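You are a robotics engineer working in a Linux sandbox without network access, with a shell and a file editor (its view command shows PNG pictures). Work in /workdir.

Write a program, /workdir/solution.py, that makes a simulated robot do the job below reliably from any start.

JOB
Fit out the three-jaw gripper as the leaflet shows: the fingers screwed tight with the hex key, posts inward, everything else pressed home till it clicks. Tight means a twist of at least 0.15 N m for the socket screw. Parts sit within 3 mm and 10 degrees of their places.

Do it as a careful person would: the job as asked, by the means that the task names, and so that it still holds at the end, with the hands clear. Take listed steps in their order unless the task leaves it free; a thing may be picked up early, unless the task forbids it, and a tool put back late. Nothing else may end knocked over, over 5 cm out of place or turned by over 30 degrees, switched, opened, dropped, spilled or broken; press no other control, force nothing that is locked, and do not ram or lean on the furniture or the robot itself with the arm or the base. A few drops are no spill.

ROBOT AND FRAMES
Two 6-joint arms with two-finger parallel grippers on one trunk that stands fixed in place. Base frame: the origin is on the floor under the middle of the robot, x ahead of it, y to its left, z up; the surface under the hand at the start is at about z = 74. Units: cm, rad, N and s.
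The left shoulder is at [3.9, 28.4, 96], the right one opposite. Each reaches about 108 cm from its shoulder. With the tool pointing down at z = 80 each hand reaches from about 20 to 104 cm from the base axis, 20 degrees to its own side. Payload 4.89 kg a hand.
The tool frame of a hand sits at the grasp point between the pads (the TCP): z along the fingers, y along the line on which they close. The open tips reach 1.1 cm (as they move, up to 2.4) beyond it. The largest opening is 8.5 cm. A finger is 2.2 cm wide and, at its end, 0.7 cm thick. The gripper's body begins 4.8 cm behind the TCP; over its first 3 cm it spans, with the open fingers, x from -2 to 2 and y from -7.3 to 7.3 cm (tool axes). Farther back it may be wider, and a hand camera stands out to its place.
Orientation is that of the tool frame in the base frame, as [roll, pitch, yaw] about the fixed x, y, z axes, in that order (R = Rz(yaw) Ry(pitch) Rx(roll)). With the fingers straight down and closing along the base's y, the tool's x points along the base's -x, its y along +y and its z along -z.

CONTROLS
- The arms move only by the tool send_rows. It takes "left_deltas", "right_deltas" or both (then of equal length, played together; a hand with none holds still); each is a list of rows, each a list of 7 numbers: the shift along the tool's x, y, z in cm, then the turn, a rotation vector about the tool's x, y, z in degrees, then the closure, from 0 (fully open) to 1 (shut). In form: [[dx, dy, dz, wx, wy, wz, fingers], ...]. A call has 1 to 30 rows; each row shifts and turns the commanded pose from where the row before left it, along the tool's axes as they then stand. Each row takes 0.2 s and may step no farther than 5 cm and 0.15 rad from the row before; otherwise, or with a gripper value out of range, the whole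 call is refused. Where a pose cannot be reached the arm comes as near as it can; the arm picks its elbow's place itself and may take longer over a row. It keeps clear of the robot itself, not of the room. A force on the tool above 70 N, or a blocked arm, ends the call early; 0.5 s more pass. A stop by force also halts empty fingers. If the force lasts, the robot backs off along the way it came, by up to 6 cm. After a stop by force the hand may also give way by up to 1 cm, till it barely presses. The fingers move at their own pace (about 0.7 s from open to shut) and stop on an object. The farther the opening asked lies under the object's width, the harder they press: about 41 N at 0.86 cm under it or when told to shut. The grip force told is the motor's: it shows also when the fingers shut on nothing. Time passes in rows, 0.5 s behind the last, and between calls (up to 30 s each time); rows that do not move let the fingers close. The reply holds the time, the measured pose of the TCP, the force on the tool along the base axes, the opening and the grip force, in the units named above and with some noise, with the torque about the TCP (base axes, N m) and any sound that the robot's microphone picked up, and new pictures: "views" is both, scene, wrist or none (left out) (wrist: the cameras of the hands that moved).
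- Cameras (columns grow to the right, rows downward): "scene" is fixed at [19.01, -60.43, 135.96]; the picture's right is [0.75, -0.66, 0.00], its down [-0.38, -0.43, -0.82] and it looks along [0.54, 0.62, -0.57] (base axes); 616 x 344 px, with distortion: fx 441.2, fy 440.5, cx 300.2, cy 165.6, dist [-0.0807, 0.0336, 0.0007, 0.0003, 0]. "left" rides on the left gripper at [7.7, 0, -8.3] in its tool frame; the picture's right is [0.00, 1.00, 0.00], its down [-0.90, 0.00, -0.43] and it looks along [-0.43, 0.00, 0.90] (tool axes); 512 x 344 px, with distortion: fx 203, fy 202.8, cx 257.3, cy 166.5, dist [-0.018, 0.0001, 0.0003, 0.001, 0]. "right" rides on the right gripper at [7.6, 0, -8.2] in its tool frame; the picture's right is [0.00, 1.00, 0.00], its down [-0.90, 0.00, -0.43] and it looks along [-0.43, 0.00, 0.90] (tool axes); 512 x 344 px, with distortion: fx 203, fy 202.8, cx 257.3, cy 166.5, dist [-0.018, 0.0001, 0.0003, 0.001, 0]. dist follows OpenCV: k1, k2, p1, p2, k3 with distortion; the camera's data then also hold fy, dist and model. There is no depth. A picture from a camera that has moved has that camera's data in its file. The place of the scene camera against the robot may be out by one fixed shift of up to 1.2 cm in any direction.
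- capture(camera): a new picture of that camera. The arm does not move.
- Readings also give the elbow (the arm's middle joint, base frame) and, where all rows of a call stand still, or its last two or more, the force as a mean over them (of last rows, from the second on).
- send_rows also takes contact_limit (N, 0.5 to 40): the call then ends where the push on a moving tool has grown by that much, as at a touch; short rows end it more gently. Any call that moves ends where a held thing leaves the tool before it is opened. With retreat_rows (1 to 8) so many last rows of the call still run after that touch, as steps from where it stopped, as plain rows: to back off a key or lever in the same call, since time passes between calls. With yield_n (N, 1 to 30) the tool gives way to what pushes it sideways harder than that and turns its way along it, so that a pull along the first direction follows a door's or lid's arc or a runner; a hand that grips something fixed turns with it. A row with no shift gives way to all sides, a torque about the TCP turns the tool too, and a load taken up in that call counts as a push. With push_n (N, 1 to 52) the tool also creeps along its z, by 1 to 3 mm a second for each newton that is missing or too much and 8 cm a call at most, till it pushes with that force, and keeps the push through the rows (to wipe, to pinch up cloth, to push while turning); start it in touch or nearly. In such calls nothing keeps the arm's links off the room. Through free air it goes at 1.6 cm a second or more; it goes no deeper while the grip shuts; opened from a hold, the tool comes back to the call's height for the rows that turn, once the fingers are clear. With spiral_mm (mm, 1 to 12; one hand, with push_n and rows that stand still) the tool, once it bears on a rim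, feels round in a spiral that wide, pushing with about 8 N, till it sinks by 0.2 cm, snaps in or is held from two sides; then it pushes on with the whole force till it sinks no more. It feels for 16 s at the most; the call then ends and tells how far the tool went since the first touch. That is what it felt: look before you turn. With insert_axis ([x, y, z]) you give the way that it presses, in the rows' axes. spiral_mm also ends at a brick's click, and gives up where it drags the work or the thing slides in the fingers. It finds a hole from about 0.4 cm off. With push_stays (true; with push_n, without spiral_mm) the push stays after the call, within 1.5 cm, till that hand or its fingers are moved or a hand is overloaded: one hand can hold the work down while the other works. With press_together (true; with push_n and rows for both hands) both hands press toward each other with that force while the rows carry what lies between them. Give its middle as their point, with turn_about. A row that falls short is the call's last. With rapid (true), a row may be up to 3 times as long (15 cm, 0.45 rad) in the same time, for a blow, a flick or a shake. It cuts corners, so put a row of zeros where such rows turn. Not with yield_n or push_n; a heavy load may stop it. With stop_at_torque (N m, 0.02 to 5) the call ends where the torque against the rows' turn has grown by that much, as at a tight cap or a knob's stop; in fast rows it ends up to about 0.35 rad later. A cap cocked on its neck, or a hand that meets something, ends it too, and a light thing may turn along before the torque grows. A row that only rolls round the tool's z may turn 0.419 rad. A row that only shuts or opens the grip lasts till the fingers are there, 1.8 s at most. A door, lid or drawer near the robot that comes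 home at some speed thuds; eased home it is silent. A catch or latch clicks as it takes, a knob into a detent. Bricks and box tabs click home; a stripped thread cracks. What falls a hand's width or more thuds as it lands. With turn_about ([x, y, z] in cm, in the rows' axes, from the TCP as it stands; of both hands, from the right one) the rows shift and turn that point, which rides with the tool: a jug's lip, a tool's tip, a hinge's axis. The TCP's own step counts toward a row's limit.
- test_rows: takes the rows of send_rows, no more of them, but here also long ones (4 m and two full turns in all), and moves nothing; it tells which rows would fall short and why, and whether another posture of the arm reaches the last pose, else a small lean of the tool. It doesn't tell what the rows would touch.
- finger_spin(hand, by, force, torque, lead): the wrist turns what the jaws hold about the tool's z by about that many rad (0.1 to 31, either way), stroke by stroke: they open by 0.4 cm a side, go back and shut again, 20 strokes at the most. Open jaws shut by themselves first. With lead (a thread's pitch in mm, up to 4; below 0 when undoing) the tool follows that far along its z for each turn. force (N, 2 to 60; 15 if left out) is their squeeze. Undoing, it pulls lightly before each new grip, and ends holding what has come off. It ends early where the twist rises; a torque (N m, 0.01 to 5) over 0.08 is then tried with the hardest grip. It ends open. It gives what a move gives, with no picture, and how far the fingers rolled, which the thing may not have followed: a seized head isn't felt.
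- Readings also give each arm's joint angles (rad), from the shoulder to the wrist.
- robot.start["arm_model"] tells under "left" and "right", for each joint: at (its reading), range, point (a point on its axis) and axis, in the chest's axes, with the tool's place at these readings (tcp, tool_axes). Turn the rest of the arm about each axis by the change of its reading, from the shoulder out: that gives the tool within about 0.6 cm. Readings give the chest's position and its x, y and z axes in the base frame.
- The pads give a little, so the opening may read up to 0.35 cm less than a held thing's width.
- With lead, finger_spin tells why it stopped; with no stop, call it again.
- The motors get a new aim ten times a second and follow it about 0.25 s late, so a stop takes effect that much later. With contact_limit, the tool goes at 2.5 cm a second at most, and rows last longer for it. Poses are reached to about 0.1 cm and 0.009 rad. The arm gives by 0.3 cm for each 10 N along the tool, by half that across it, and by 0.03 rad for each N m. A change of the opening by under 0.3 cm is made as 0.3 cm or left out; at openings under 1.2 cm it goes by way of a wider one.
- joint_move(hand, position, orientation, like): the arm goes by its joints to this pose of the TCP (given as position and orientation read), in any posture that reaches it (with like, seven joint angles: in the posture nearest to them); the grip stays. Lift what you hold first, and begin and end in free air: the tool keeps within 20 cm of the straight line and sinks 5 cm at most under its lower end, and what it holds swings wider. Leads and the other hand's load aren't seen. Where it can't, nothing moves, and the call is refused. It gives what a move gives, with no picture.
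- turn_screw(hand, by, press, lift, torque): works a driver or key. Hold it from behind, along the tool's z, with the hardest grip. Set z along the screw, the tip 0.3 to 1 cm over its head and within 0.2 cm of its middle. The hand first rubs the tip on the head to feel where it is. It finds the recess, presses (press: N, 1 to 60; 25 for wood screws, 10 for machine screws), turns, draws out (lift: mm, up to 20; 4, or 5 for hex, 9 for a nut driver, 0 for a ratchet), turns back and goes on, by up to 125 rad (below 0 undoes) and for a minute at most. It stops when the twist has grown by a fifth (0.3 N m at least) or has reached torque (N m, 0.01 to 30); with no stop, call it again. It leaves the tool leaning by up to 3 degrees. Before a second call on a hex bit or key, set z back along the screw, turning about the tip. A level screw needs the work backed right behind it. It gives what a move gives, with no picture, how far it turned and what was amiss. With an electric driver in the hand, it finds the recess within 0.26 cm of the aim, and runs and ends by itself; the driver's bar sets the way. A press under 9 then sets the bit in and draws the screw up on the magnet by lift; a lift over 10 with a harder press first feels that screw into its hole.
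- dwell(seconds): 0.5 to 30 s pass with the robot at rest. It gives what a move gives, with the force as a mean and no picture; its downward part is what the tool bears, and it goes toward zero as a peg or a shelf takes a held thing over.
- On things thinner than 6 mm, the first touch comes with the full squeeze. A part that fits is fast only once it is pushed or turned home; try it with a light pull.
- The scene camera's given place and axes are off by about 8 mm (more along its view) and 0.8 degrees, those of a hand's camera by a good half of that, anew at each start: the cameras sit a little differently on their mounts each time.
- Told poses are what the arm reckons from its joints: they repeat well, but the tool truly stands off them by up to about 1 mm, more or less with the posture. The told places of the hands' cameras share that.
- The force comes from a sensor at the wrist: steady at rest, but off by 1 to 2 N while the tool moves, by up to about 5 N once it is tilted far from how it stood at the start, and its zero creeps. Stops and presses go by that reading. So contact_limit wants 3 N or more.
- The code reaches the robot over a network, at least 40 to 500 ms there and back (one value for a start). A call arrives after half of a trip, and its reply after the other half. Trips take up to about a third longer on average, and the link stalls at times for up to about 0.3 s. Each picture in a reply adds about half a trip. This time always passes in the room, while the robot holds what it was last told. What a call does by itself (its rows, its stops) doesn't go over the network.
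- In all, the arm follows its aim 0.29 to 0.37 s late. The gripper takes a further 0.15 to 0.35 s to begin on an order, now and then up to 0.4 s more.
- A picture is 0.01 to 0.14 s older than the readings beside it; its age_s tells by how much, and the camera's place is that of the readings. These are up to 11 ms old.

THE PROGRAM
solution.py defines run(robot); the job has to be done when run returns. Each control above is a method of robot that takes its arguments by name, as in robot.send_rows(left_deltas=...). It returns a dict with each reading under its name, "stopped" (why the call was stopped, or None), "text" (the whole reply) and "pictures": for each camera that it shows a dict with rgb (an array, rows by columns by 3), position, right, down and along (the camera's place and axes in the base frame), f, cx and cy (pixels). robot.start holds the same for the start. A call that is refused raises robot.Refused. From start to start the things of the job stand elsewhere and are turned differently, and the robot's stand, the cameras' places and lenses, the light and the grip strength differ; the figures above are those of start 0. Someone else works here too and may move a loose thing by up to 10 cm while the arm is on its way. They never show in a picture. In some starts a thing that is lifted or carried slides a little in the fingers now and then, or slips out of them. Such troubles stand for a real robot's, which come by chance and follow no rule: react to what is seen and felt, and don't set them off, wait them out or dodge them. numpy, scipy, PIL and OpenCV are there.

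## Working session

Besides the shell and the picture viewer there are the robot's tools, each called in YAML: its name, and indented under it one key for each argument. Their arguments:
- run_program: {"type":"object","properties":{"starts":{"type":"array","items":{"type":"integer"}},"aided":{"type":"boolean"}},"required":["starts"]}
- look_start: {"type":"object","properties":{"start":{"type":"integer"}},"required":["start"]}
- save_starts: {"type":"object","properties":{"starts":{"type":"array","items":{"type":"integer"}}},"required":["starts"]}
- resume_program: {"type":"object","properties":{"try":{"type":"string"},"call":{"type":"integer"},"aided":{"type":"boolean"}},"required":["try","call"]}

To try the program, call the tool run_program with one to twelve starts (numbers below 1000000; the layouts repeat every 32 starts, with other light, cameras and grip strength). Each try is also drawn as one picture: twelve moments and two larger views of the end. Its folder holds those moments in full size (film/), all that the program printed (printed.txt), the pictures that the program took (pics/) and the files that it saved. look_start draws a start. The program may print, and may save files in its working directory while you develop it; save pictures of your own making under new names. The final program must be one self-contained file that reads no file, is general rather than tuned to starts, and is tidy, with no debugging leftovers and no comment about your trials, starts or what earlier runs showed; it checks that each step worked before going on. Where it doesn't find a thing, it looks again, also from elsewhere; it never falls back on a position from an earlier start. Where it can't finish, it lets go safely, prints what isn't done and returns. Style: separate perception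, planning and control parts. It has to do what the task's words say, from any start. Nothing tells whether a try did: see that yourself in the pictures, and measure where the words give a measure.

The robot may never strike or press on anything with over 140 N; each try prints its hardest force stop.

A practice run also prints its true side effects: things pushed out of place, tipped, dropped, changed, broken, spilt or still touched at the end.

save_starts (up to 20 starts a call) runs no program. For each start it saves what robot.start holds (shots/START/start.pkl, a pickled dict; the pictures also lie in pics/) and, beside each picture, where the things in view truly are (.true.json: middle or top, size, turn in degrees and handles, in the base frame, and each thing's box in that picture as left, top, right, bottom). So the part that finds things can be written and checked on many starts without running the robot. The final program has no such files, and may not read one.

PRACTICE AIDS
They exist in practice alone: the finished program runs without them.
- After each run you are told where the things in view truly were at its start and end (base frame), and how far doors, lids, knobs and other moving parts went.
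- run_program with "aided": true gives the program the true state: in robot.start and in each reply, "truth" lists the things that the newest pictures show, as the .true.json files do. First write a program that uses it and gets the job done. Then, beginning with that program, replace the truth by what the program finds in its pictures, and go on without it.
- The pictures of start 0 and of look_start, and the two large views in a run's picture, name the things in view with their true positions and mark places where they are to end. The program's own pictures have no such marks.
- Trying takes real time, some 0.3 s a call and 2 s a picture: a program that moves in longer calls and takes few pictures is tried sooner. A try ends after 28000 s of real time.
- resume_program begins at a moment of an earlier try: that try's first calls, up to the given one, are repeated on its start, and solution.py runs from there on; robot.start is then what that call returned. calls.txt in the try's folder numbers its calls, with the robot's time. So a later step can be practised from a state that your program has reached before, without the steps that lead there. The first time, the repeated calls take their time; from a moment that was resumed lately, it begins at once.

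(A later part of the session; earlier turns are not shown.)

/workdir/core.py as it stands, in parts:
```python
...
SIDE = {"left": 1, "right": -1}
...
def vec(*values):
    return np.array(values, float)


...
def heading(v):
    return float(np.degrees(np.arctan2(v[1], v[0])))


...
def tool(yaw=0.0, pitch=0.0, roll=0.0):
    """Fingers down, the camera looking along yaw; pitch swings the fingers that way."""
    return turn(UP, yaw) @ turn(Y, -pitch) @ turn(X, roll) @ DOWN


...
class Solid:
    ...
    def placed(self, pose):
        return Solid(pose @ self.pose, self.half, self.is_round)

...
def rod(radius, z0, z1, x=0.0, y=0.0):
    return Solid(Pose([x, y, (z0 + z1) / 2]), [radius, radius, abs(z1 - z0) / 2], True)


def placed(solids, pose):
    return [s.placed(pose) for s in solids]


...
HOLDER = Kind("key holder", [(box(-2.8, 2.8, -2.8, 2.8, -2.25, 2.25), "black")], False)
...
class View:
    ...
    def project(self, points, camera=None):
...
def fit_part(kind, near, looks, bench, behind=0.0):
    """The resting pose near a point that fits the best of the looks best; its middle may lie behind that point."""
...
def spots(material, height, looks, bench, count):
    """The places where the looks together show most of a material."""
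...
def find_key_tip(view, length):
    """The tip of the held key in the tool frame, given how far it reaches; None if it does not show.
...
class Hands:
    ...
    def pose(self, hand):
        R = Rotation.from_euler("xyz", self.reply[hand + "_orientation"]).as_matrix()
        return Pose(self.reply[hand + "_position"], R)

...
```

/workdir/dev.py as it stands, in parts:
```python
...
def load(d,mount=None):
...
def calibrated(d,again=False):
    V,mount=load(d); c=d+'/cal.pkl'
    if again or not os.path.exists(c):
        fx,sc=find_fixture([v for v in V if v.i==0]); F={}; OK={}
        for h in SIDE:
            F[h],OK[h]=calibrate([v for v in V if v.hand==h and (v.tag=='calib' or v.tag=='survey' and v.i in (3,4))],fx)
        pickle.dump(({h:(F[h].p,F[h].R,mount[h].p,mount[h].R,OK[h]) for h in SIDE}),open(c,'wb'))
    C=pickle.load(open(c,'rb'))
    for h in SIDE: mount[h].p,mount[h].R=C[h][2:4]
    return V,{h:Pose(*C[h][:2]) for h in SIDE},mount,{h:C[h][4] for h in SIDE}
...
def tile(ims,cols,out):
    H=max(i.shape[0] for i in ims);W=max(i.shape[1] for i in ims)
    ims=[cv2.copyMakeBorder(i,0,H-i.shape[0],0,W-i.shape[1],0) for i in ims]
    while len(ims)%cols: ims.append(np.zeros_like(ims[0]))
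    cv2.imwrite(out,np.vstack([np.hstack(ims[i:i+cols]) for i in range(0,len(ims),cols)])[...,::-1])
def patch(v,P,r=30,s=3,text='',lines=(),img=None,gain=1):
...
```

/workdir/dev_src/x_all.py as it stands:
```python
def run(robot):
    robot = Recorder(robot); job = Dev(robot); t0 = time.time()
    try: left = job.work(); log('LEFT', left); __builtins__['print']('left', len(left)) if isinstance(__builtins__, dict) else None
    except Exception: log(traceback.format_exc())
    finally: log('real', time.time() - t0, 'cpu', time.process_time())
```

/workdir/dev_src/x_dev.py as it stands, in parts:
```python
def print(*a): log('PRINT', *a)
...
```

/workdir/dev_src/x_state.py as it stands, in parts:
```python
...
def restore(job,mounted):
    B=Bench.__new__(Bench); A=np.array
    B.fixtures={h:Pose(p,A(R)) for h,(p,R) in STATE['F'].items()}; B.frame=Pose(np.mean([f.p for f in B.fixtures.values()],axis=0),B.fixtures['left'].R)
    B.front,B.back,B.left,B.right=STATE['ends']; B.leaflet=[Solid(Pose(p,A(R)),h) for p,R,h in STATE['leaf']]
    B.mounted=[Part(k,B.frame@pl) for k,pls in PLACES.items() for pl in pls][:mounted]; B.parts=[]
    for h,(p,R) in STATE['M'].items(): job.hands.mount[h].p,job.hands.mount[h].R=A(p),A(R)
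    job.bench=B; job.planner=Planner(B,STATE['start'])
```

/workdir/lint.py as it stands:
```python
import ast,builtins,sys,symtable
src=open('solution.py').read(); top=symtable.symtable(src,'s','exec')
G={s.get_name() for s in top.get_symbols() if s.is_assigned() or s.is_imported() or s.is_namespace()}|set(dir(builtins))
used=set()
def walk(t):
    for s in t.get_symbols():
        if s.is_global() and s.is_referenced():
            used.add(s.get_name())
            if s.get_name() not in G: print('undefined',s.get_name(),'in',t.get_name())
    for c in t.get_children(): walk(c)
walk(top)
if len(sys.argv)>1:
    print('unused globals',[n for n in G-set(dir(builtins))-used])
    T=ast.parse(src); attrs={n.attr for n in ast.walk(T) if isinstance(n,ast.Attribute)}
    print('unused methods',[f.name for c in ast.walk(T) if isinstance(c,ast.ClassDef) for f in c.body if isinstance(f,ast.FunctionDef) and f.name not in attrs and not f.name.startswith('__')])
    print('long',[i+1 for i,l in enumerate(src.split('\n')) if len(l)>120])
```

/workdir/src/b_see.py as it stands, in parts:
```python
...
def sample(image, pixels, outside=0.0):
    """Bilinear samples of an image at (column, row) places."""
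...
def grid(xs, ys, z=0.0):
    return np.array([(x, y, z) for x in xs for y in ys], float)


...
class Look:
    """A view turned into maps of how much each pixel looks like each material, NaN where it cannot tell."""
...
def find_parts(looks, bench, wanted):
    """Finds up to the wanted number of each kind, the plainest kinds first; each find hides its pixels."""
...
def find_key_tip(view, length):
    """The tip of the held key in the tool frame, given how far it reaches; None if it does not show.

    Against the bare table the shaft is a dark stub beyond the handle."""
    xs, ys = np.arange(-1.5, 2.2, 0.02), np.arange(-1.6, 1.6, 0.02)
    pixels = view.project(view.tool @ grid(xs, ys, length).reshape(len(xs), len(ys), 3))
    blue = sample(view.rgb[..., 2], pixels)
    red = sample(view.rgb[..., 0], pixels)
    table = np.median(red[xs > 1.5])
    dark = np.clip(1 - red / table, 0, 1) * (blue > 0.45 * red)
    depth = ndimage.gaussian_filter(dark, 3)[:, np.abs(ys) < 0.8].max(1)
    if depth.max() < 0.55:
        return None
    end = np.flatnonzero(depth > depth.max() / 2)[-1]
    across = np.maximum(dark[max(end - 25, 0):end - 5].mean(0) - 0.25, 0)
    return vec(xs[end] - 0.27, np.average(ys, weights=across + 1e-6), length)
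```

```bash
cd /workdir; grep -v "^      >> stopped in row .* (right hand): the force on" runs/022_start3/log.txt | sed -E "s/'turn_about': \[[^]]*\]/TA/; s/'contact_limit'/CL/; s/'stop_at_torque'/ST/" | cut -c1-170
```

```text
===== tighten
#1  t=922.2 {'views': 'wrist'} | r[13] [54.21, -37.45, 92.13] lean[0.2, 0.2] yaw34.0 F[1.0, 0.3, 1.7] Tz-0.01 g3.56/0.0 PIC1 
TRUE sight same=True q=0.58 head=0 key [ -3.5 -39.6   5.5] err [-0.04 -0.14  0.  ] yaw 34.0 tilt 0
#2  t=923.9 {} | r[2] [54.2, -37.6, 89.12] lean[0.2, 0.2] yaw34.0 F[0.6, -0.1, 1.1] Tz0.0 g3.56/0.2 
#3  t=927.8 {CL: 4} | r[15] [54.19, -37.62, 84.18] lean[0.2, 0.2] yaw34.0 F[0.8, -0.4, 0.6] Tz0.01 g3.56/0.0 
#4  t=929.3 {} | r[1] [54.19, -37.62, 84.18] lean[0.2, 0.2] yaw34.0 F[0.5, -0.5, 1.0] Tz0.0 g2.0/35.1 
#5  t=931.0 {} | r[4] [54.22, -37.63, 92.18] lean[0.2, 0.2] yaw34.0 F[1.0, -0.3, -0.2] Tz-0.01 g2.0/34.6 
#6  t=935.0 {'views': 'wrist'} | r[15] [37.97, -5.54, 86.85] lean[0.1, 0.4] yaw32.4 F[1.4, 0.3, 0.5] Tz0.0 g2.0/35.0 PIC2 
#7  t=940.0 {CL: 4} | r[30] [37.99, -5.52, 83.68] lean[0.1, 0.4] yaw32.4 F[0.8, 0.0, 1.8] Tz0.0 g2.0/35.0 
#8  t=941.4 {} | r[2] [37.97, -5.55, 86.66] lean[0.1, 0.4] yaw32.4 F[0.7, -0.9, -0.4] Tz0.0 g2.0/34.5 
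TIP [0.   0.   9.73]
#9  t=947.1 {} | r[24] [63.67, 1.99, 94.66] lean[0.0, 0.3] yaw192.6 F[1.3, -0.3, 1.0] Tz0.0 g2.0/35.0 
#10  t=949.4 {CL: 4} | r[9] [63.69, 1.98, 93.84] lean[0.0, 0.2] yaw192.5 F[0.9, 0.4, 2.3] Tz0.0 g2.0/34.9 
#11  t=955.6 {TA, 'push_n': 4, ST: 0.1} | r[26] [63.75, 1.99, 93.61] lean[0.7, -0.1] yaw-115.5 F[2.5, 2.6, 3.4] Tz-0.01 g2.0/34.9 
#12  t=956.7 {} | r[1] [63.67, 2.0, 94.74] lean[0.0, 0.3] yaw-115.5 F[1.1, -0.4, 0.1] Tz-0.03 g2.0/34.7 
#13  t=960.6 {} | r[15] [63.7, 1.96, 94.51] lean[0.2, 0.3] yaw189.3 F[0.7, -0.1, 0.3] Tz-0.01 g2.0/34.0 
#14  t=962.8 {CL: 4} | r[10] [63.7, 1.96, 93.77] lean[0.2, 0.1] yaw189.8 F[1.1, 0.2, 1.7] Tz0.01 g2.0/35.0 
#15  t=968.9 {TA, 'push_n': 4, ST: 0.1} | r[26] [63.7, 1.98, 93.64] lean[0.7, -0.4] yaw-115.5 F[1.9, 2.2, 3.1] Tz-0.01 g2.0/35.2 
#16  t=970.1 {} | r[1] [63.57, 1.91, 94.73] lean[0.2, -0.1] yaw-115.3 F[0.9, -0.5, -0.1] Tz-0.01 g2.0/34.6 
#17  t=974.3 {} | r[15] [63.74, 1.94, 94.55] lean[-0.1, -0.2] yaw189.7 F[0.6, -0.1, -0.2] Tz0.0 g2.0/35.2 
#18  t=976.6 {CL: 4} | r[11] [63.7, 1.96, 93.72] lean[-0.1, -0.2] yaw189.9 F[0.8, 0.1, 1.8] Tz0.01 g2.0/34.7 
#19  t=982.8 {TA, 'push_n': 4, ST: 0.1} | r[26] [63.76, 1.99, 93.6] lean[0.7, -0.1] yaw-115.6 F[1.5, 2.5, 4.6] Tz0.0 g2.0/34.9 
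#20  t=983.9 {} | r[1] [63.69, 1.9, 94.71] lean[-0.1, -0.0] yaw-115.6 F[0.7, -0.1, 0.4] Tz-0.03 g2.0/34.4 
#21  t=987.8 {} | r[15] [63.73, 1.99, 94.49] lean[0.1, 0.0] yaw189.3 F[0.6, 0.1, 0.8] Tz0.01 g2.0/34.8 
#22  t=990.3 {CL: 4} | r[10] [63.68, 1.92, 93.68] lean[0.1, 0.0] yaw189.5 F[0.2, 0.3, 2.1] Tz-0.01 g2.0/34.9 
#23  t=996.8 {TA, 'push_n': 4, ST: 0.1} | r[26] [63.71, 2.01, 93.42] lean[0.6, -0.2] yaw-115.5 F[2.2, 1.8, 2.4] Tz0.0 g2.0/35.3 
#24  t=997.9 {} | r[1] [63.65, 1.91, 94.59] lean[0.1, 0.1] yaw-115.4 F[0.8, 0.3, -0.3] Tz-0.02 g2.0/34.4 
#25  t=1001.8 {} | r[15] [63.65, 1.93, 94.51] lean[0.0, -0.1] yaw189.4 F[0.9, 0.0, 1.0] Tz-0.01 g2.0/34.1 
#26  t=1004.3 {CL: 4} | r[11] [63.67, 1.93, 93.66] lean[0.0, -0.1] yaw189.4 F[1.2, -0.2, 2.0] Tz0.01 g2.0/34.1 
#27  t=1010.4 {TA, 'push_n': 4, ST: 0.1} | r[26] [63.72, 2.03, 93.54] lean[0.3, -0.2] yaw-115.7 F[1.5, 3.2, 3.3] Tz0.0 g2.0/34.6 
#28  t=1011.5 {} | r[1] [63.64, 1.92, 94.62] lean[-0.1, 0.1] yaw-115.3 F[0.3, 0.0, 0.1] Tz0.0 g2.0/34.4 
#29  t=1015.5 {} | r[15] [63.64, 1.93, 94.45] lean[-0.1, -0.0] yaw189.5 F[0.3, -0.1, 0.9] Tz0.0 g2.0/35.1 
#30  t=1017.9 {CL: 4} | r[11] [63.71, 1.94, 93.63] lean[0.1, 0.1] yaw189.5 F[0.4, -0.6, 1.9] Tz0.01 g2.0/34.8 
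#31  t=1024.0 {TA, 'push_n': 4, ST: 0.1} | r[26] [63.71, 1.99, 93.5] lean[0.5, -0.3] yaw-115.5 F[2.0, 2.7, 3.6] Tz0.01 g2.0/34.9 
#32  t=1025.1 {} | r[1] [63.68, 1.93, 94.59] lean[0.2, 0.1] yaw-115.4 F[0.5, -0.4, 0.2] Tz-0.01 g2.0/35.0 
#33  t=1029.1 {} | r[15] [63.65, 1.92, 94.43] lean[-0.5, 0.1] yaw189.4 F[0.6, -0.2, 0.8] Tz0.0 g2.0/35.0 
#34  t=1031.6 {CL: 4} | r[11] [63.66, 1.92, 93.6] lean[-0.5, 0.1] yaw189.3 F[1.1, 0.0, 2.2] Tz-0.01 g2.0/35.1 
#35  t=1037.7 {TA, 'push_n': 4, ST: 0.1} | r[26] [63.7, 2.06, 93.26] lean[0.1, -0.2] yaw-115.7 F[1.5, 3.4, 4.1] Tz0.0 g2.0/34.8 
#36  t=1038.8 {} | r[1] [63.63, 1.87, 94.29] lean[-0.2, 0.2] yaw-115.4 F[0.7, 0.4, -0.2] Tz-0.03 g2.0/34.6 
#37  t=1042.8 {} | r[15] [63.59, 2.06, 94.28] lean[-0.2, -0.3] yaw189.3 F[1.0, 0.0, 0.7] Tz0.0 g2.0/35.0 
#38  t=1045.2 {CL: 4} | r[11] [63.57, 2.05, 93.57] lean[-0.2, -0.3] yaw189.8 F[0.9, 0.1, 2.8] Tz0.0 g2.0/35.1 
#39  t=1051.5 {TA, 'push_n': 4, ST: 0.1} | r[26] [63.69, 2.03, 93.26] lean[0.3, -0.3] yaw-115.7 F[2.4, 2.2, 3.5] Tz0.01 g2.0/35.2 
#40  t=1052.6 {} | r[1] [63.6, 2.0, 94.33] lean[-0.1, 0.0] yaw-115.3 F[0.5, 0.2, -0.2] Tz0.0 g2.0/34.9 
#41  t=1056.5 {} | r[15] [63.58, 1.92, 94.25] lean[0.1, -0.2] yaw189.4 F[0.0, -0.2, 0.2] Tz0.0 g2.0/34.2 
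#42  t=1058.7 {CL: 4} | r[10] [63.58, 1.9, 93.54] lean[0.1, -0.2] yaw189.8 F[0.7, 0.4, 2.6] Tz0.02 g2.0/34.9 
#43  t=1064.9 {TA, 'push_n': 4, ST: 0.1} | r[26] [63.67, 2.02, 93.36] lean[0.5, -0.5] yaw-115.7 F[1.7, 2.8, 3.6] Tz0.0 g2.0/34.9 
#44  t=1066.0 {} | r[1] [63.66, 1.94, 94.44] lean[-0.1, 0.0] yaw-115.5 F[0.4, 0.2, -0.2] Tz-0.01 g2.0/34.7 
#45  t=1070.0 {} | r[15] [63.74, 1.9, 94.29] lean[-0.0, 0.2] yaw189.3 F[1.3, -0.2, 0.9] Tz-0.01 g2.0/35.5 
#46  t=1072.5 {CL: 4} | r[11] [63.78, 1.94, 93.37] lean[0.2, -0.2] yaw189.3 F[0.7, -0.1, 2.5] Tz-0.01 g2.0/35.0 
#47  t=1078.7 {TA, 'push_n': 4, ST: 0.1} | r[26] [63.71, 1.99, 93.06] lean[0.6, -0.3] yaw-115.6 F[1.3, 2.4, 2.9] Tz0.01 g2.0/34.6 
#48  t=1079.8 {} | r[1] [63.65, 1.89, 94.14] lean[0.1, 0.0] yaw-115.8 F[0.8, 0.4, 0.1] Tz-0.01 g2.0/34.6 
#49  t=1083.7 {} | r[15] [63.72, 1.97, 93.99] lean[-0.1, -0.1] yaw189.3 F[0.5, -0.2, 0.1] Tz0.01 g2.0/34.8 
#50  t=1086.4 {CL: 4} | r[10] [63.74, 1.97, 92.89] lean[0.0, -0.3] yaw189.8 F[1.0, 0.2, 2.1] Tz0.0 g2.0/34.9 
#51  t=1092.6 {TA, 'push_n': 4, ST: 0.1} | r[26] [63.69, 1.98, 92.81] lean[0.5, -0.2] yaw-115.4 F[1.2, 2.7, 2.1] Tz-0.01 g2.0/35.1 
#52  t=1093.8 {} | r[1] [63.65, 1.86, 93.88] lean[0.1, -0.1] yaw-115.0 F[0.9, 0.0, -0.2] Tz0.0 g2.0/34.4 
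#53  t=1097.7 {} | r[15] [63.63, 1.99, 93.8] lean[-0.2, -0.1] yaw189.7 F[1.0, 0.5, 0.1] Tz0.0 g2.0/35.1 
#54  t=1099.7 {CL: 4} | r[10] [63.59, 1.99, 93.28] lean[-0.2, -0.1] yaw189.6 F[0.5, 0.5, 1.3] Tz0.02 g2.0/34.7 
#55  t=1105.8 {TA, 'push_n': 4, ST: 0.1} | r[26] [63.69, 2.04, 92.91] lean[0.3, -0.4] yaw-115.8 F[0.8, 2.6, 2.8] Tz0.02 g2.0/35.0 
#56  t=1107.0 {} | r[1] [63.63, 1.91, 94.0] lean[-0.0, -0.1] yaw-115.5 F[0.4, -0.2, -0.4] Tz0.0 g2.0/34.6 
#57  t=1110.9 {} | r[15] [63.69, 1.99, 93.93] lean[0.1, 0.2] yaw189.2 F[0.9, 0.1, 0.3] Tz0.01 g2.0/34.7 
#58  t=1113.2 {CL: 4} | r[11] [63.67, 1.96, 93.23] lean[0.1, 0.2] yaw189.6 F[0.6, 0.1, 1.6] Tz0.0 g2.0/35.0 
#59  t=1119.3 {TA, 'push_n': 4, ST: 0.1} | r[26] [63.73, 2.06, 92.91] lean[-0.0, -0.0] yaw-115.3 F[2.2, 0.9, 2.9] Tz0.01 g2.0/35.0 
#60  t=1120.4 {} | r[1] [63.67, 1.97, 94.0] lean[0.0, -0.1] yaw-115.4 F[0.7, -0.3, 0.0] Tz-0.01 g2.0/34.9 
#61  t=1124.4 {} | r[15] [63.63, 1.93, 93.83] lean[-0.2, -0.2] yaw189.4 F[0.4, 0.0, 0.5] Tz-0.01 g2.0/34.7 
#62  t=1126.5 {CL: 4} | r[11] [63.62, 1.92, 93.2] lean[-0.2, -0.2] yaw189.3 F[1.0, -0.1, 2.4] Tz0.02 g2.0/35.1 
#63  t=1132.6 {TA, 'push_n': 4, ST: 0.1} | r[26] [63.74, 1.99, 92.81] lean[0.6, -0.0] yaw-115.7 F[1.1, 2.4, 2.1] Tz0.02 g2.0/34.8 
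#64  t=1133.8 {} | r[1] [63.69, 1.89, 93.88] lean[0.1, 0.2] yaw-115.9 F[0.1, -0.6, 0.3] Tz0.0 g2.0/34.9 
#65  t=1137.7 {} | r[15] [63.64, 1.98, 93.86] lean[-0.2, -0.1] yaw189.2 F[-0.4, -0.1, 0.5] Tz0.0 g2.0/35.3 
#66  t=1140.0 {CL: 4} | r[11] [63.63, 1.95, 93.12] lean[-0.2, -0.1] yaw189.2 F[0.7, 0.1, 2.0] Tz0.0 g2.0/34.8 
#67  t=1145.0 {TA, 'push_n': 4, ST: 0.1} | r[26] [63.61, 1.94, 92.72] lean[0.5, 0.1] yaw-42.6 F[0.5, -0.4, 0.5] Tz0.02 g2.0/34.5 
      >> stopped in row 22 (right hand): the torque grew by the amount asked; the commanded pose is now the measured one
#68  t=1146.4 {TA} | r[2] [63.61, 1.97, 92.73] lean[0.3, 0.1] yaw-44.0 F[0.8, -0.6, 0.1] Tz-0.01 g2.0/34.3 
#69  t=1147.7 {TA} | r[2] [63.65, 1.96, 92.81] lean[0.4, -0.0] yaw-46.8 F[0.6, 0.0, 0.2] Tz0.0 g2.0/35.0 
#70  t=1149.0 {TA} | r[2] [63.65, 1.96, 92.79] lean[0.5, 0.1] yaw-49.6 F[0.3, -0.2, 0.3] Tz0.0 g2.0/34.9 
#71  t=1150.4 {TA} | r[2] [63.65, 1.96, 92.79] lean[0.5, -0.0] yaw-52.7 F[0.5, -0.3, 0.9] Tz0.07 g2.0/35.0 
#72  t=1151.7 {TA} | r[2] [63.64, 1.99, 92.79] lean[0.2, -0.0] yaw-55.5 F[0.6, 0.6, 0.9] Tz0.35 g2.0/34.9 
#73  t=1153.2 {TA} | r[3] [63.64, 1.99, 92.76] lean[0.3, -0.0] yaw-50.1 F[0.7, -0.1, 0.3] Tz-0.01 g2.0/34.7 
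#74  t=1154.6 {} | r[2] [63.59, 1.92, 95.78] lean[0.3, -0.0] yaw-50.1 F[0.4, 0.4, 0.4] Tz-0.01 g2.0/34.9 
#75 capture t=None {'camera': 'right'} PIC3 
      >> taken
TRUE tight screw [ 6.1 -0.   8.7] err [0.04 0.01 0.8 ] yaw 104.0 tilt 0
===== tighten
#76  t=1159.0 {'views': 'wrist'} | r[16] [38.07, -5.65, 86.76] lean[0.1, -0.0] yaw32.6 F[0.6, -0.8, 1.3] Tz0.02 g2.0/34.6 PIC4 
#77  t=1164.0 {CL: 4} | r[30] [38.08, -5.65, 83.68] lean[0.1, 0.0] yaw32.6 F[1.3, -0.2, 1.7] Tz0.01 g2.0/34.8 
#78  t=1165.3 {} | r[2] [38.05, -5.67, 86.7] lean[0.1, 0.0] yaw32.6 F[0.6, -0.5, 0.5] Tz-0.01 g2.0/34.6 
TIP [0.   0.   9.73]
#79  t=1171.0 {} | r[24] [54.54, 7.28, 94.74] lean[0.2, 0.2] yaw200.1 F[0.9, -0.1, 0.2] Tz-0.01 g2.0/34.9 
#80  t=1173.4 {CL: 4} | r[9] [54.53, 7.27, 93.83] lean[0.2, 0.2] yaw200.0 F[0.4, 0.1, 1.7] Tz0.01 g2.0/35.3 
#81  t=1179.5 {TA, 'push_n': 4, ST: 0.1} | r[26] [54.61, 7.32, 93.54] lean[0.2, 0.3] yaw-107.9 F[0.1, 1.6, 3.7] Tz0.02 g2.0/34.2 
#82  t=1180.7 {} | r[1] [54.51, 7.18, 94.63] lean[0.4, -0.0] yaw-108.0 F[0.6, 0.1, -0.3] Tz0.0 g2.0/34.9 
#83  t=1184.6 {} | r[15] [54.52, 7.27, 94.5] lean[-0.0, -0.0] yaw197.1 F[1.1, 0.1, 0.5] Tz0.0 g2.0/35.2 
#84  t=1187.3 {CL: 4} | r[10] [54.58, 7.25, 93.29] lean[0.0, -0.4] yaw197.0 F[1.0, 0.2, 2.1] Tz0.01 g2.0/35.0 
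#85  t=1193.5 {TA, 'push_n': 4, ST: 0.1} | r[26] [54.52, 7.35, 93.2] lean[0.0, -0.2] yaw-107.9 F[1.8, 0.9, 3.5] Tz0.01 g2.0/34.7 
#86  t=1194.6 {} | r[1] [54.45, 7.25, 94.31] lean[0.0, -0.2] yaw-107.6 F[0.9, -0.3, -0.1] Tz0.0 g2.0/34.9 
#87  t=1198.6 {} | r[15] [54.49, 7.19, 94.14] lean[0.1, -0.1] yaw197.3 F[0.9, 0.2, 0.5] Tz-0.02 g2.0/35.0 
#88  t=1201.0 {CL: 4} | r[10] [54.55, 7.25, 93.19] lean[0.1, -0.3] yaw197.3 F[2.1, 0.5, 2.5] Tz0.0 g2.0/34.5 
#89  t=1207.1 {TA, 'push_n': 4, ST: 0.1} | r[26] [54.59, 7.28, 93.08] lean[0.4, -0.0] yaw-107.8 F[0.4, 2.4, 3.5] Tz0.01 g2.0/34.8 
#90  t=1208.4 {} | r[1] [54.45, 7.21, 94.25] lean[-0.3, -0.3] yaw-107.7 F[1.0, -0.5, 0.3] Tz0.0 g2.0/34.4 
#91  t=1212.3 {} | r[15] [54.6, 7.2, 93.97] lean[0.0, 0.2] yaw197.2 F[0.4, -0.4, 0.1] Tz0.01 g2.0/34.6 
#92  t=1214.8 {CL: 4} | r[10] [54.63, 7.23, 93.09] lean[0.1, 0.1] yaw197.2 F[1.1, -0.6, 2.0] Tz0.0 g2.0/34.4 
#93  t=1220.9 {TA, 'push_n': 4, ST: 0.1} | r[26] [54.68, 7.23, 92.99] lean[0.6, 0.6] yaw-108.1 F[-0.1, 2.6, 3.5] Tz0.01 g2.0/34.7 
#94  t=1222.0 {} | r[1] [54.68, 7.25, 94.06] lean[-0.1, 0.5] yaw-107.8 F[0.7, -0.2, 0.2] Tz-0.02 g2.0/34.6 
#95  t=1226.0 {} | r[15] [54.43, 7.23, 94.07] lean[0.4, -0.3] yaw197.1 F[1.1, -0.1, 0.6] Tz0.0 g2.0/34.3 
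#96  t=1228.5 {CL: 4} | r[11] [54.51, 7.28, 93.0] lean[0.3, -0.5] yaw197.1 F[2.1, -1.0, 2.0] Tz0.0 g2.0/34.7 
#97  t=1234.7 {TA, 'push_n': 4, ST: 0.1} | r[26] [54.52, 7.27, 92.89] lean[0.4, -0.2] yaw-108.3 F[1.2, -0.4, 3.6] Tz0.01 g2.0/35.2 
#98  t=1235.8 {} | r[1] [54.5, 7.21, 94.03] lean[0.4, -0.1] yaw-107.9 F[0.5, -0.3, -0.2] Tz-0.01 g2.0/34.8 
#99  t=1239.8 {} | r[15] [54.5, 7.29, 93.8] lean[-0.2, 0.0] yaw197.0 F[0.5, -1.0, 0.5] Tz0.0 g2.0/35.2 
#100  t=1241.9 {CL: 4} | r[10] [54.56, 7.31, 93.23] lean[-0.1, -0.2] yaw196.9 F[1.2, -0.3, 0.5] Tz0.0 g2.0/34.5 
#101  t=1248.0 {TA, 'push_n': 4, ST: 0.1} | r[26] [54.53, 7.29, 93.03] lean[0.4, -0.2] yaw-107.6 F[1.8, 1.6, 1.2] Tz0.0 g2.0/34.8 
#102  t=1249.2 {} | r[1] [54.52, 7.29, 94.13] lean[-0.3, 0.1] yaw-107.6 F[0.6, -0.3, -0.8] Tz-0.01 g2.0/34.2 
#103  t=1253.1 {} | r[15] [54.51, 7.32, 93.97] lean[-0.0, -0.2] yaw197.2 F[0.8, -0.3, 0.6] Tz-0.01 g2.0/34.2 
#104  t=1255.9 {CL: 4} | r[11] [54.59, 7.27, 92.79] lean[0.2, -0.2] yaw197.2 F[0.9, 0.0, 2.0] Tz0.01 g2.0/35.3 
#105  t=1262.1 {TA, 'push_n': 4, ST: 0.1} | r[26] [54.55, 7.29, 92.67] lean[0.2, -0.2] yaw-107.7 F[1.9, 1.3, 2.8] Tz0.01 g2.0/35.0 
#106  t=1263.2 {} | r[1] [54.52, 7.26, 93.78] lean[0.2, -0.2] yaw-107.7 F[0.9, -0.2, -0.6] Tz-0.01 g2.0/34.8 
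#107  t=1267.1 {} | r[15] [54.56, 7.25, 93.62] lean[-0.0, 0.1] yaw197.0 F[1.0, -0.1, 0.0] Tz0.01 g2.0/35.0 
#108  t=1269.6 {CL: 4} | r[10] [54.58, 7.24, 92.67] lean[0.2, -0.2] yaw197.4 F[1.5, -0.4, 1.9] Tz-0.01 g2.0/34.7 
#109  t=1274.2 {TA, 'push_n': 4, ST: 0.1} | r[26] [54.46, 7.27, 92.6] lean[0.0, -0.0] yaw-10.7 F[0.2, -0.4, 1.7] Tz0.0 g2.0/34.7 
      >> stopped in row 20 (right hand): the torque grew by the amount asked; the commanded pose is now the measured one
#110  t=1275.5 {TA} | r[2] [54.45, 7.29, 92.6] lean[-0.0, -0.1] yaw-11.6 F[1.4, -0.1, 0.9] Tz0.0 g2.0/34.9 
#111  t=1276.9 {TA} | r[2] [54.44, 7.29, 92.6] lean[-0.0, -0.1] yaw-15.0 F[1.1, -0.6, 0.7] Tz0.01 g2.0/34.5 
#112  t=1278.2 {TA} | r[2] [54.45, 7.29, 92.6] lean[-0.0, -0.1] yaw-17.7 F[0.2, 0.3, 0.7] Tz0.0 g2.0/34.8 
#113  t=1279.6 {TA} | r[2] [54.44, 7.3, 92.6] lean[-0.1, -0.1] yaw-20.6 F[0.4, 0.0, 0.8] Tz0.01 g2.0/34.8 
#114  t=1281.0 {TA} | r[2] [54.41, 7.31, 92.61] lean[-0.2, -0.4] yaw-23.3 F[-0.3, 0.3, 0.5] Tz0.31 g2.0/34.5 
#115  t=1282.5 {TA} | r[3] [54.5, 7.27, 92.59] lean[0.1, -0.0] yaw-17.9 F[0.4, 0.0, 0.9] Tz0.01 g2.0/35.0 
#116  t=1283.8 {} | r[2] [54.45, 7.26, 95.54] lean[0.1, -0.0] yaw-17.9 F[0.7, 0.3, -0.7] Tz-0.02 g2.0/35.2 
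#117 capture t=None {'camera': 'right'} PIC5 
      >> taken
TRUE tight screw [-3.   5.3  8.7] err [-0.02 -0.02  0.8 ] yaw -105.0 tilt 0
===== tighten
#118  t=1287.7 {'views': 'wrist'} | r[13] [38.06, -5.55, 86.69] lean[-0.3, 0.1] yaw32.6 F[1.5, 0.1, 1.1] Tz0.0 g2.0/34.4 PIC6 
#119  t=1292.6 {CL: 4} | r[30] [38.09, -5.52, 83.67] lean[-0.3, 0.1] yaw32.6 F[0.5, -0.4, 1.4] Tz-0.01 g2.0/35.2 
#120  t=1293.9 {} | r[2] [38.07, -5.54, 86.66] lean[-0.3, 0.1] yaw32.6 F[1.3, -0.3, -0.2] Tz-0.01 g2.0/34.7 
TIP [0.   0.   9.72]
#121  t=1299.5 {} | r[23] [54.52, -3.34, 94.66] lean[-0.0, 0.1] yaw192.0 F[1.4, -0.8, 0.9] Tz0.0 g2.0/34.7 
#122  t=1302.0 {CL: 4} | r[9] [54.61, -3.31, 93.72] lean[-0.0, -0.0] yaw191.9 F[1.9, -0.3, 2.1] Tz0.0 g2.0/34.9 
#123  t=1308.2 {TA, 'push_n': 4, ST: 0.1} | r[26] [54.51, -3.29, 93.46] lean[0.3, -0.4] yaw-115.9 F[2.3, 1.7, 1.1] Tz-0.01 g2.0/35.2 
#124  t=1309.3 {} | r[1] [54.48, -3.31, 94.55] lean[-0.1, -0.0] yaw-116.0 F[0.8, 0.0, 0.0] Tz-0.04 g2.0/35.0 
#125  t=1313.2 {} | r[15] [54.5, -3.34, 94.44] lean[0.2, 0.1] yaw188.9 F[0.5, -0.2, 0.0] Tz-0.01 g2.0/34.8 
#126  t=1315.5 {CL: 4} | r[10] [54.58, -3.34, 93.54] lean[0.2, 0.0] yaw188.8 F[1.7, -0.1, 0.2] Tz-0.02 g2.0/34.4 
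#127  t=1321.7 {TA, 'push_n': 4, ST: 0.1} | r[26] [54.54, -3.29, 93.38] lean[0.1, -0.2] yaw-115.7 F[2.0, 0.4, 0.9] Tz0.0 g2.0/35.3 
#128  t=1322.9 {} | r[1] [54.46, -3.36, 94.51] lean[0.1, -0.2] yaw-115.8 F[1.0, 0.1, -0.3] Tz0.0 g2.0/35.2 
#129  t=1326.8 {} | r[15] [54.59, -3.32, 94.3] lean[0.2, 0.3] yaw188.9 F[1.1, -0.1, 0.4] Tz-0.01 g2.0/34.5 
#130  t=1329.5 {CL: 4} | r[10] [54.57, -3.27, 93.17] lean[-0.2, -0.1] yaw189.4 F[1.5, -0.4, 2.0] Tz0.0 g2.0/34.5 
#131  t=1335.7 {TA, 'push_n': 4, ST: 0.1} | r[26] [54.55, -3.31, 93.08] lean[0.3, -0.1] yaw-116.1 F[1.2, 1.2, 4.2] Tz0.01 g2.0/34.7 
#132  t=1336.9 {} | r[1] [54.52, -3.35, 94.18] lean[-0.1, 0.0] yaw-116.3 F[1.0, -0.1, 0.0] Tz-0.03 g2.0/34.5 
#133  t=1340.8 {} | r[15] [54.5, -3.26, 93.98] lean[-0.6, -0.1] yaw188.7 F[0.8, -0.5, 0.3] Tz0.0 g2.0/34.1 
#134  t=1343.2 {CL: 4} | r[10] [54.6, -3.24, 93.09] lean[-0.2, -0.0] yaw189.2 F[0.6, -0.3, 2.9] Tz-0.02 g2.0/34.4 
#135  t=1349.3 {TA, 'push_n': 4, ST: 0.1} | r[26] [54.52, -3.29, 92.97] lean[0.3, -0.3] yaw-116.0 F[1.6, 1.1, 3.9] Tz0.0 g2.0/35.0 
#136  t=1350.5 {} | r[1] [54.5, -3.32, 94.06] lean[-0.1, -0.0] yaw-115.6 F[0.9, -0.1, 0.0] Tz-0.02 g2.0/34.8 
#137  t=1354.4 {} | r[15] [54.5, -3.33, 93.95] lean[0.2, -0.1] yaw189.1 F[0.3, -1.0, 0.2] Tz0.0 g2.0/34.8 
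#138  t=1356.8 {CL: 4} | r[10] [54.57, -3.31, 92.97] lean[0.1, -0.2] yaw189.1 F[1.8, -0.6, 1.6] Tz0.0 g2.0/34.9 
#139  t=1363.0 {TA, 'push_n': 4, ST: 0.1} | r[26] [54.55, -3.25, 92.86] lean[0.1, -0.0] yaw-116.1 F[1.7, 0.7, 3.3] Tz0.01 g2.0/34.7 
#140  t=1364.1 {} | r[1] [54.46, -3.29, 93.92] lean[0.0, 0.0] yaw-116.1 F[0.9, 0.3, -0.4] Tz-0.02 g2.0/34.5 
#141  t=1368.3 {} | r[15] [54.48, -3.29, 93.92] lean[-0.1, -0.0] yaw188.8 F[0.8, -0.3, 0.4] Tz-0.01 g2.0/34.5 
#142  t=1371.0 {CL: 4} | r[11] [54.54, -3.32, 92.88] lean[0.1, -0.4] yaw189.0 F[1.0, -0.1, 1.3] Tz0.0 g2.0/34.8 
#143  t=1377.1 {TA, 'push_n': 4, ST: 0.1} | r[26] [54.58, -3.27, 92.78] lean[-0.1, 0.1] yaw-116.2 F[1.3, 0.9, 3.3] Tz0.01 g2.0/35.2 
#144  t=1378.2 {} | r[1] [54.51, -3.37, 93.83] lean[-0.1, 0.1] yaw-116.3 F[0.5, -0.4, 0.1] Tz-0.01 g2.0/35.2 
#145  t=1382.2 {} | r[15] [54.46, -3.34, 93.8] lean[0.0, 0.0] yaw188.7 F[0.9, 0.3, 0.1] Tz-0.02 g2.0/35.2 
#146  t=1384.2 {CL: 4} | r[11] [54.45, -3.33, 93.25] lean[0.0, 0.1] yaw188.7 F[1.1, -0.2, 1.4] Tz-0.01 g2.0/34.3 
#147  t=1390.3 {TA, 'push_n': 4, ST: 0.1} | r[26] [54.52, -3.29, 92.88] lean[0.2, -0.3] yaw-116.4 F[1.8, 0.8, 3.6] Tz0.01 g2.0/35.1 
#148  t=1391.4 {} | r[1] [54.48, -3.31, 93.96] lean[-0.0, 0.4] yaw-116.3 F[1.3, 0.3, -0.4] Tz-0.01 g2.0/34.5 
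#149  t=1395.4 {} | r[15] [54.48, -3.34, 93.83] lean[-0.2, -0.3] yaw188.8 F[0.8, 0.2, 0.5] Tz-0.03 g2.0/35.0 
#150  t=1398.0 {CL: 4} | r[11] [54.49, -3.28, 92.7] lean[-0.3, -0.4] yaw188.8 F[1.6, 0.5, 1.6] Tz-0.02 g2.0/35.1 
#151  t=1404.1 {TA, 'push_n': 4, ST: 0.1} | r[26] [54.52, -3.33, 92.6] lean[0.5, -0.1] yaw-101.5 F[1.6, 0.0, 1.5] Tz0.0 g2.0/35.0 
      >> stopped in row 26 (right hand): the torque grew by the amount asked; the commanded pose is now the measured one
#152  t=1405.4 {TA} | r[2] [54.53, -3.32, 92.59] lean[0.4, -0.1] yaw-103.1 F[1.0, -0.3, 0.0] Tz-0.01 g2.0/35.0 
#153  t=1406.8 {TA} | r[2] [54.53, -3.32, 92.59] lean[0.4, -0.2] yaw-106.1 F[1.4, 0.1, 0.7] Tz-0.01 g2.0/34.2 
#154  t=1408.1 {TA} | r[2] [54.53, -3.32, 92.59] lean[0.5, -0.3] yaw-109.1 F[1.1, 0.2, 0.1] Tz0.0 g2.0/35.1 
#155  t=1409.4 {TA} | r[2] [54.53, -3.29, 92.6] lean[0.3, -0.2] yaw-111.6 F[1.2, 1.2, 1.4] Tz0.19 g2.0/34.9 
#156  t=1410.7 {TA} | r[2] [54.52, -3.26, 92.6] lean[-0.1, -0.2] yaw-114.4 F[1.4, 0.9, 0.7] Tz0.34 g2.0/34.5 
#157  t=1412.2 {TA} | r[3] [54.58, -3.31, 92.58] lean[0.2, 0.2] yaw-109.2 F[-0.2, -0.3, 0.6] Tz-0.02 g2.0/34.8 
#158  t=1413.6 {} | r[2] [54.56, -3.3, 95.56] lean[0.3, 0.1] yaw-109.2 F[0.7, -0.5, 0.0] Tz-0.02 g2.0/34.8 
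#159 capture t=None {'camera': 'right'} PIC7 
      >> taken
TRUE tight screw [-3.  -5.3  8.7] err [0.01 0.01 0.8 ] yaw 45.0 tilt 0
===== key back
#160  t=1419.5 {'views': 'wrist'} | r[23] [38.05, -5.59, 86.68] lean[0.1, -0.3] yaw32.7 F[1.5, -0.4, 0.9] Tz0.0 g2.0/34.5 PIC8 
#161  t=1424.4 {CL: 4} | r[30] [38.03, -5.57, 83.68] lean[0.1, -0.3] yaw32.6 F[0.7, -0.5, 1.7] Tz0.0 g2.0/34.5 
#162  t=1425.7 {} | r[2] [38.0, -5.58, 86.61] lean[0.1, -0.3] yaw32.6 F[0.7, -0.3, -0.2] Tz-0.01 g2.0/34.4 
TIP [0.   0.   9.73]
#163  t=1429.5 {'views': 'wrist'} | r[14] [60.02, -33.69, 96.24] lean[0.1, -0.3] yaw34.1 F[0.7, -0.3, 0.8] Tz0.01 g2.0/34.9 PIC9 
#164  t=1431.9 {} | r[6] [54.26, -37.61, 89.25] lean[0.1, -0.3] yaw34.1 F[1.3, 0.0, 1.3] Tz0.02 g2.0/34.6 
#165  t=1437.2 {CL: 4} | r[21] [54.29, -37.58, 84.16] lean[0.1, -0.2] yaw34.1 F[0.4, -0.7, 1.8] Tz-0.01 g2.0/35.0 
#166  t=1438.7 {} | r[1] [54.28, -37.58, 84.17] lean[0.1, -0.2] yaw34.1 F[0.5, -0.7, 1.4] Tz0.01 g3.56/0.1 
#167  t=1440.9 {} | r[6] [54.21, -37.58, 92.13] lean[0.1, -0.2] yaw34.1 F[1.0, 0.4, 0.4] Tz0.0 g3.56/0.1 
#168 capture t=None {'camera': 'right'} PIC10 
      >> taken
TRUE back key [ -3.5 -39.6   5.5] err [-0.14 -0.14  0.  ] yaw 34.0 tilt 0
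```

```bash
cd /workdir && cat > t_tip.py <<'EOF'
from dev import *
V,mount=load(sys.argv[1]); C=pickle.load(open(sys.argv[2]+'/cal.pkl','rb'))
for h in SIDE: mount[h].p,mount[h].R=C[h][2:4]
ims=[]
for v in V:
    if v.tag=='gauge':
        print(v.n,v.tag, find_key_tip(v,9.73), [t['centre'] for t in v.truth if 'hex' in t['name']], v.tool.p.round(2))
        ims.append(patch(v,v.tool@vec(0,0,9.73),r=25,s=8,lines=[([rod(0.05,9.7,9.76).placed(v.tool)],(255,0,0))]))
tile(ims,3,'v/t.png')
v=[v for v in V if v.tag=='gauge'][0]; u=v.project(v.tool@vec(0,0,9.73)).round().astype(int)
np.set_printoptions(linewidth=200)
for c in (0,2): print(v.rgb[u[1]-8:u[1]+12,u[0]-8:u[0]+9,c].astype(int))
EOF
python3 t_tip.py runs/022_start3 runs/019_start3
```

```text
6 gauge None [[38.0, -5.5, 82.2]] [37.97 -5.54 86.85]
76 gauge None [[38.1, -5.6, 82.1]] [38.07 -5.65 86.76]
118 gauge None [[38.1, -5.5, 82.0]] [38.06 -5.55 86.69]
160 gauge None [[38.1, -5.5, 82.0]] [38.05 -5.59 86.68]
163 gauge [-1.10000000e-01 -6.91700484e-03  9.73000000e+00] [[60.1, -33.6, 91.6]] [ 60.02 -33.69  96.24]
[[143 144 146 145 144 144 144 145 142 141 142 142 143 142 142 142 142]
 [144 143 143 145 146 145 144 145 144 143 142 143 142 142 142 143 142]
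 [144 143 142 143 145 144 145 144 144 144 144 144 142 141 140 140 141]
 [144 142 142 142 142 140 144 144 143 145 144 143 144 142 141 141 142]
 [141 143 141 141 142 141 143 144 143 143 143 142 143 142 142 141 142]
 [140 141 141 142 142 141 143 143 143 142 143 143 144 143 143 142 142]
 [141 141 142 141 141 142 143 140 139 140 143 144 144 144 144 143 142]
 [141 140 141 139 139 138 130 120 117 126 135 142 144 145 144 142 141]
 [141 141 139 138 133 118  99  84  79  94 116 132 140 143 143 142 142]
 [140 140 139 136 125  96  67  52  50  61  89 119 135 141 141 140 142]
 [141 141 138 136 122  86  53  43  43  47  72 108 132 139 140 141 141]
 [139 139 137 135 121  84  51  43  44  46  67 101 130 138 140 140 140]
 [138 137 136 135 122  85  52  46  45  46  64  98 128 138 139 140 140]
 [140 138 138 140 129  97  75  71  70  71  81 106 130 142 143 145 145]
 [149 151 157 163 159 143 133 133 132 132 136 146 158 167 169 169 168]
 [178 185 192 199 199 195 193 194 194 195 195 196 201 204 204 203 201]
 [214 217 220 222 223 223 222 223 224 225 222 222 224 224 224 225 223]
 [231 231 231 229 229 231 229 229 231 231 230 229 229 229 230 230 229]
 [237 236 234 233 231 231 230 231 232 232 233 231 232 232 231 232 231]
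 [238 238 236 233 231 232 232 233 233 233 232 232 233 232 231 235 233]]
[[86 86 88 88 88 87 87 88 86 84 84 85 85 85 86 86 87]
 [86 86 86 87 89 88 87 88 86 85 86 86 84 85 86 87 87]
 [87 85 85 86 88 87 88 87 87 88 87 87 86 84 84 85 86]
 [88 85 85 85 86 84 88 88 88 89 88 88 88 85 86 86 87]
 [85 86 85 85 87 86 86 87 87 87 87 87 87 85 85 86 87]
 [84 85 85 85 86 86 87 88 88 87 87 86 86 86 86 86 86]
 [86 86 86 85 86 87 89 87 86 86 88 88 87 87 88 88 87]
 [86 85 86 86 86 86 82 75 72 79 85 89 89 89 89 87 87]
 [87 86 85 85 83 73 59 47 43 55 72 83 87 88 87 87 87]
 [86 86 85 84 78 56 33 23 21 29 51 74 84 86 86 84 86]
 [87 88 85 85 77 50 24 19 19 20 39 67 84 85 86 86 86]
 [86 85 83 85 77 47 22 19 20 19 34 59 81 86 86 85 86]
 [85 82 80 82 72 41 15 12 12 11 24 51 74 80 80 80 80]
 [80 74 72 73 62 33 14 11 10 11 19 40 60 68 69 71 70]
 [71 66 65 66 58 42 32 31 30 30 34 44 55 61 64 63 62]
 [66 63 62 61 57 51 47 49 49 48 48 51 57 60 60 58 57]
 [65 57 53 50 47 47 45 45 45 46 45 45 47 47 47 48 48]
 [51 43 41 38 35 38 35 35 37 37 37 36 35 36 36 37 36]
 [39 36 34 34 32 32 31 31 33 32 33 33 32 31 31 32 31]
 [35 34 32 30 29 30 31 31 32 31 31 31 31 30 29 32 31]]
```

View /workdir/v/t.png

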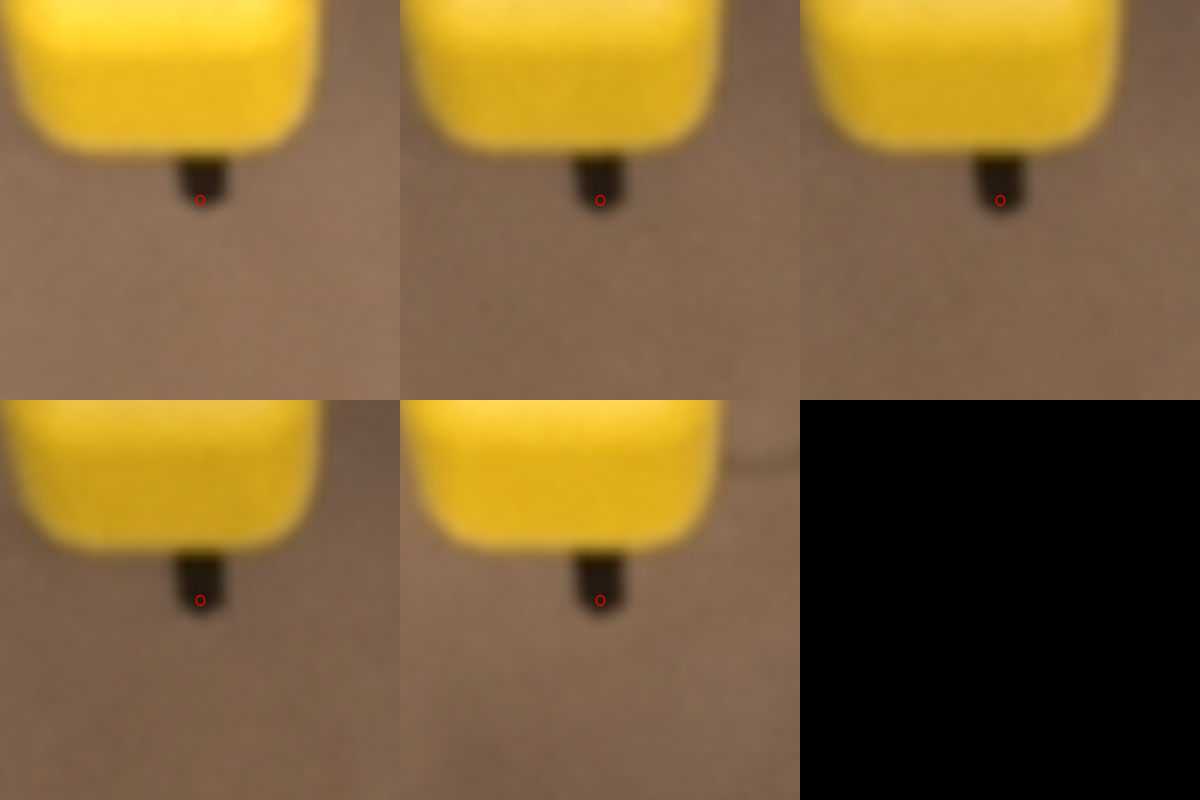

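```bash
cd /workdir && python3 - <<'EOF'
B='src/b_see.py'; s=open(B).read()
a=s.index('    pixels = view.project(view.tool @ grid(xs, ys, length)'); b=s.index('    depth = ndimage.gaussian_filter(dark')
s=s[:a]+'''    red = sample(view.rgb[..., 0], view.project(view.tool @ grid(xs, ys, length).reshape(len(xs), len(ys), 3)))
    dark = np.clip(1 - red / np.median(red[xs > 1.5]), 0, 1)
'''+s[b:]
s=s.replace("depth.max() < 0.55","depth.max() < 0.45").replace("xs[end] - 0.27","xs[end] - 0.2")
open(B,'w').write(s)
EOF
python3 build.py dev_src/x_rec.py dev_src/x_dev.py dev_src/x_all.py && python3 lint.py; python3 t_tip.py runs/022_start3 runs/019_start3 | head -5
cat > t_hold.py <<'EOF'
from dev import *
exec(open('dev_src/x_state.py').read())
class J: pass
j=J(); j.hands=J(); V,mount=load('runs/022_start3'); j.hands.mount=mount; restore(j,15)
v=[v for v in V if v.n==163][0]
t=time.time(); p=find_parts([Look(v,j.bench)],j.bench,{HOLDER:1}); print([(q.pose.p,q.quality,heading(q.pose.R[:,0])) for q in p],time.time()-t,[t for t in v.truth if 'key holder' in t['name']])
EOF
python3 t_hold.py
```

```text
undefined __builtins__ in run
6 gauge [-0.14       -0.03550258  9.73      ] [[38.0, -5.5, 82.2]] [37.97 -5.54 86.85]
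76 gauge [-8.00000000e-02  3.35029597e-03  9.73000000e+00] [[38.1, -5.6, 82.1]] [38.07 -5.65 86.76]
118 gauge [-6.00000000e-02  2.50319763e-04  9.73000000e+00] [[38.1, -5.5, 82.0]] [38.06 -5.55 86.69]
160 gauge [-4.00000000e-02 -1.00030644e-03  9.73000000e+00] [[38.1, -5.5, 82.0]] [38.05 -5.59 86.68]
163 gauge [-6.00000000e-02  4.91021842e-03  9.73000000e+00] [[60.1, -33.6, 91.6]] [ 60.02 -33.69  96.24]
[] 0.2503495216369629 [{'name': 'key holder', 'centre': [54.2, -37.5, 76.2], 'size': [5.6, 5.6, 4.5], 'yaw': -56.0, 'tilt': 0, 'foot_top_z': [74.0, 78.5]}]
```

```bash
cd /workdir && cat >> t_hold.py <<'EOF'
L=Look(v,j.bench); print(spots('black',3,[L],j.bench,5))
f=fit_part(HOLDER,vec(54.2,-37.5,76),[L],j.bench); print(f.pose.p,f.quality,heading(f.pose.R[:,0]))
m=np.nan_to_num(L.maps['black'],nan=0.3)
tile([v.rgb.astype('u1')[::-1,::-1].copy(),np.dstack([(m*255).astype('u1')]*3)[::-1,::-1].copy()],2,'v/t.png')
EOF
python3 t_hold.py
```

```text
[] 0.24703502655029297 [{'name': 'key holder', 'centre': [54.2, -37.5, 76.2], 'size': [5.6, 5.6, 4.5], 'yaw': -56.0, 'tilt': 0, 'foot_top_z': [74.0, 78.5]}]
[array([ 54.08466945, -38.20149121,  77.        ])]
[ 55.34 -37.6   76.25] -0.15828780282106902 105.00000000000001
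```

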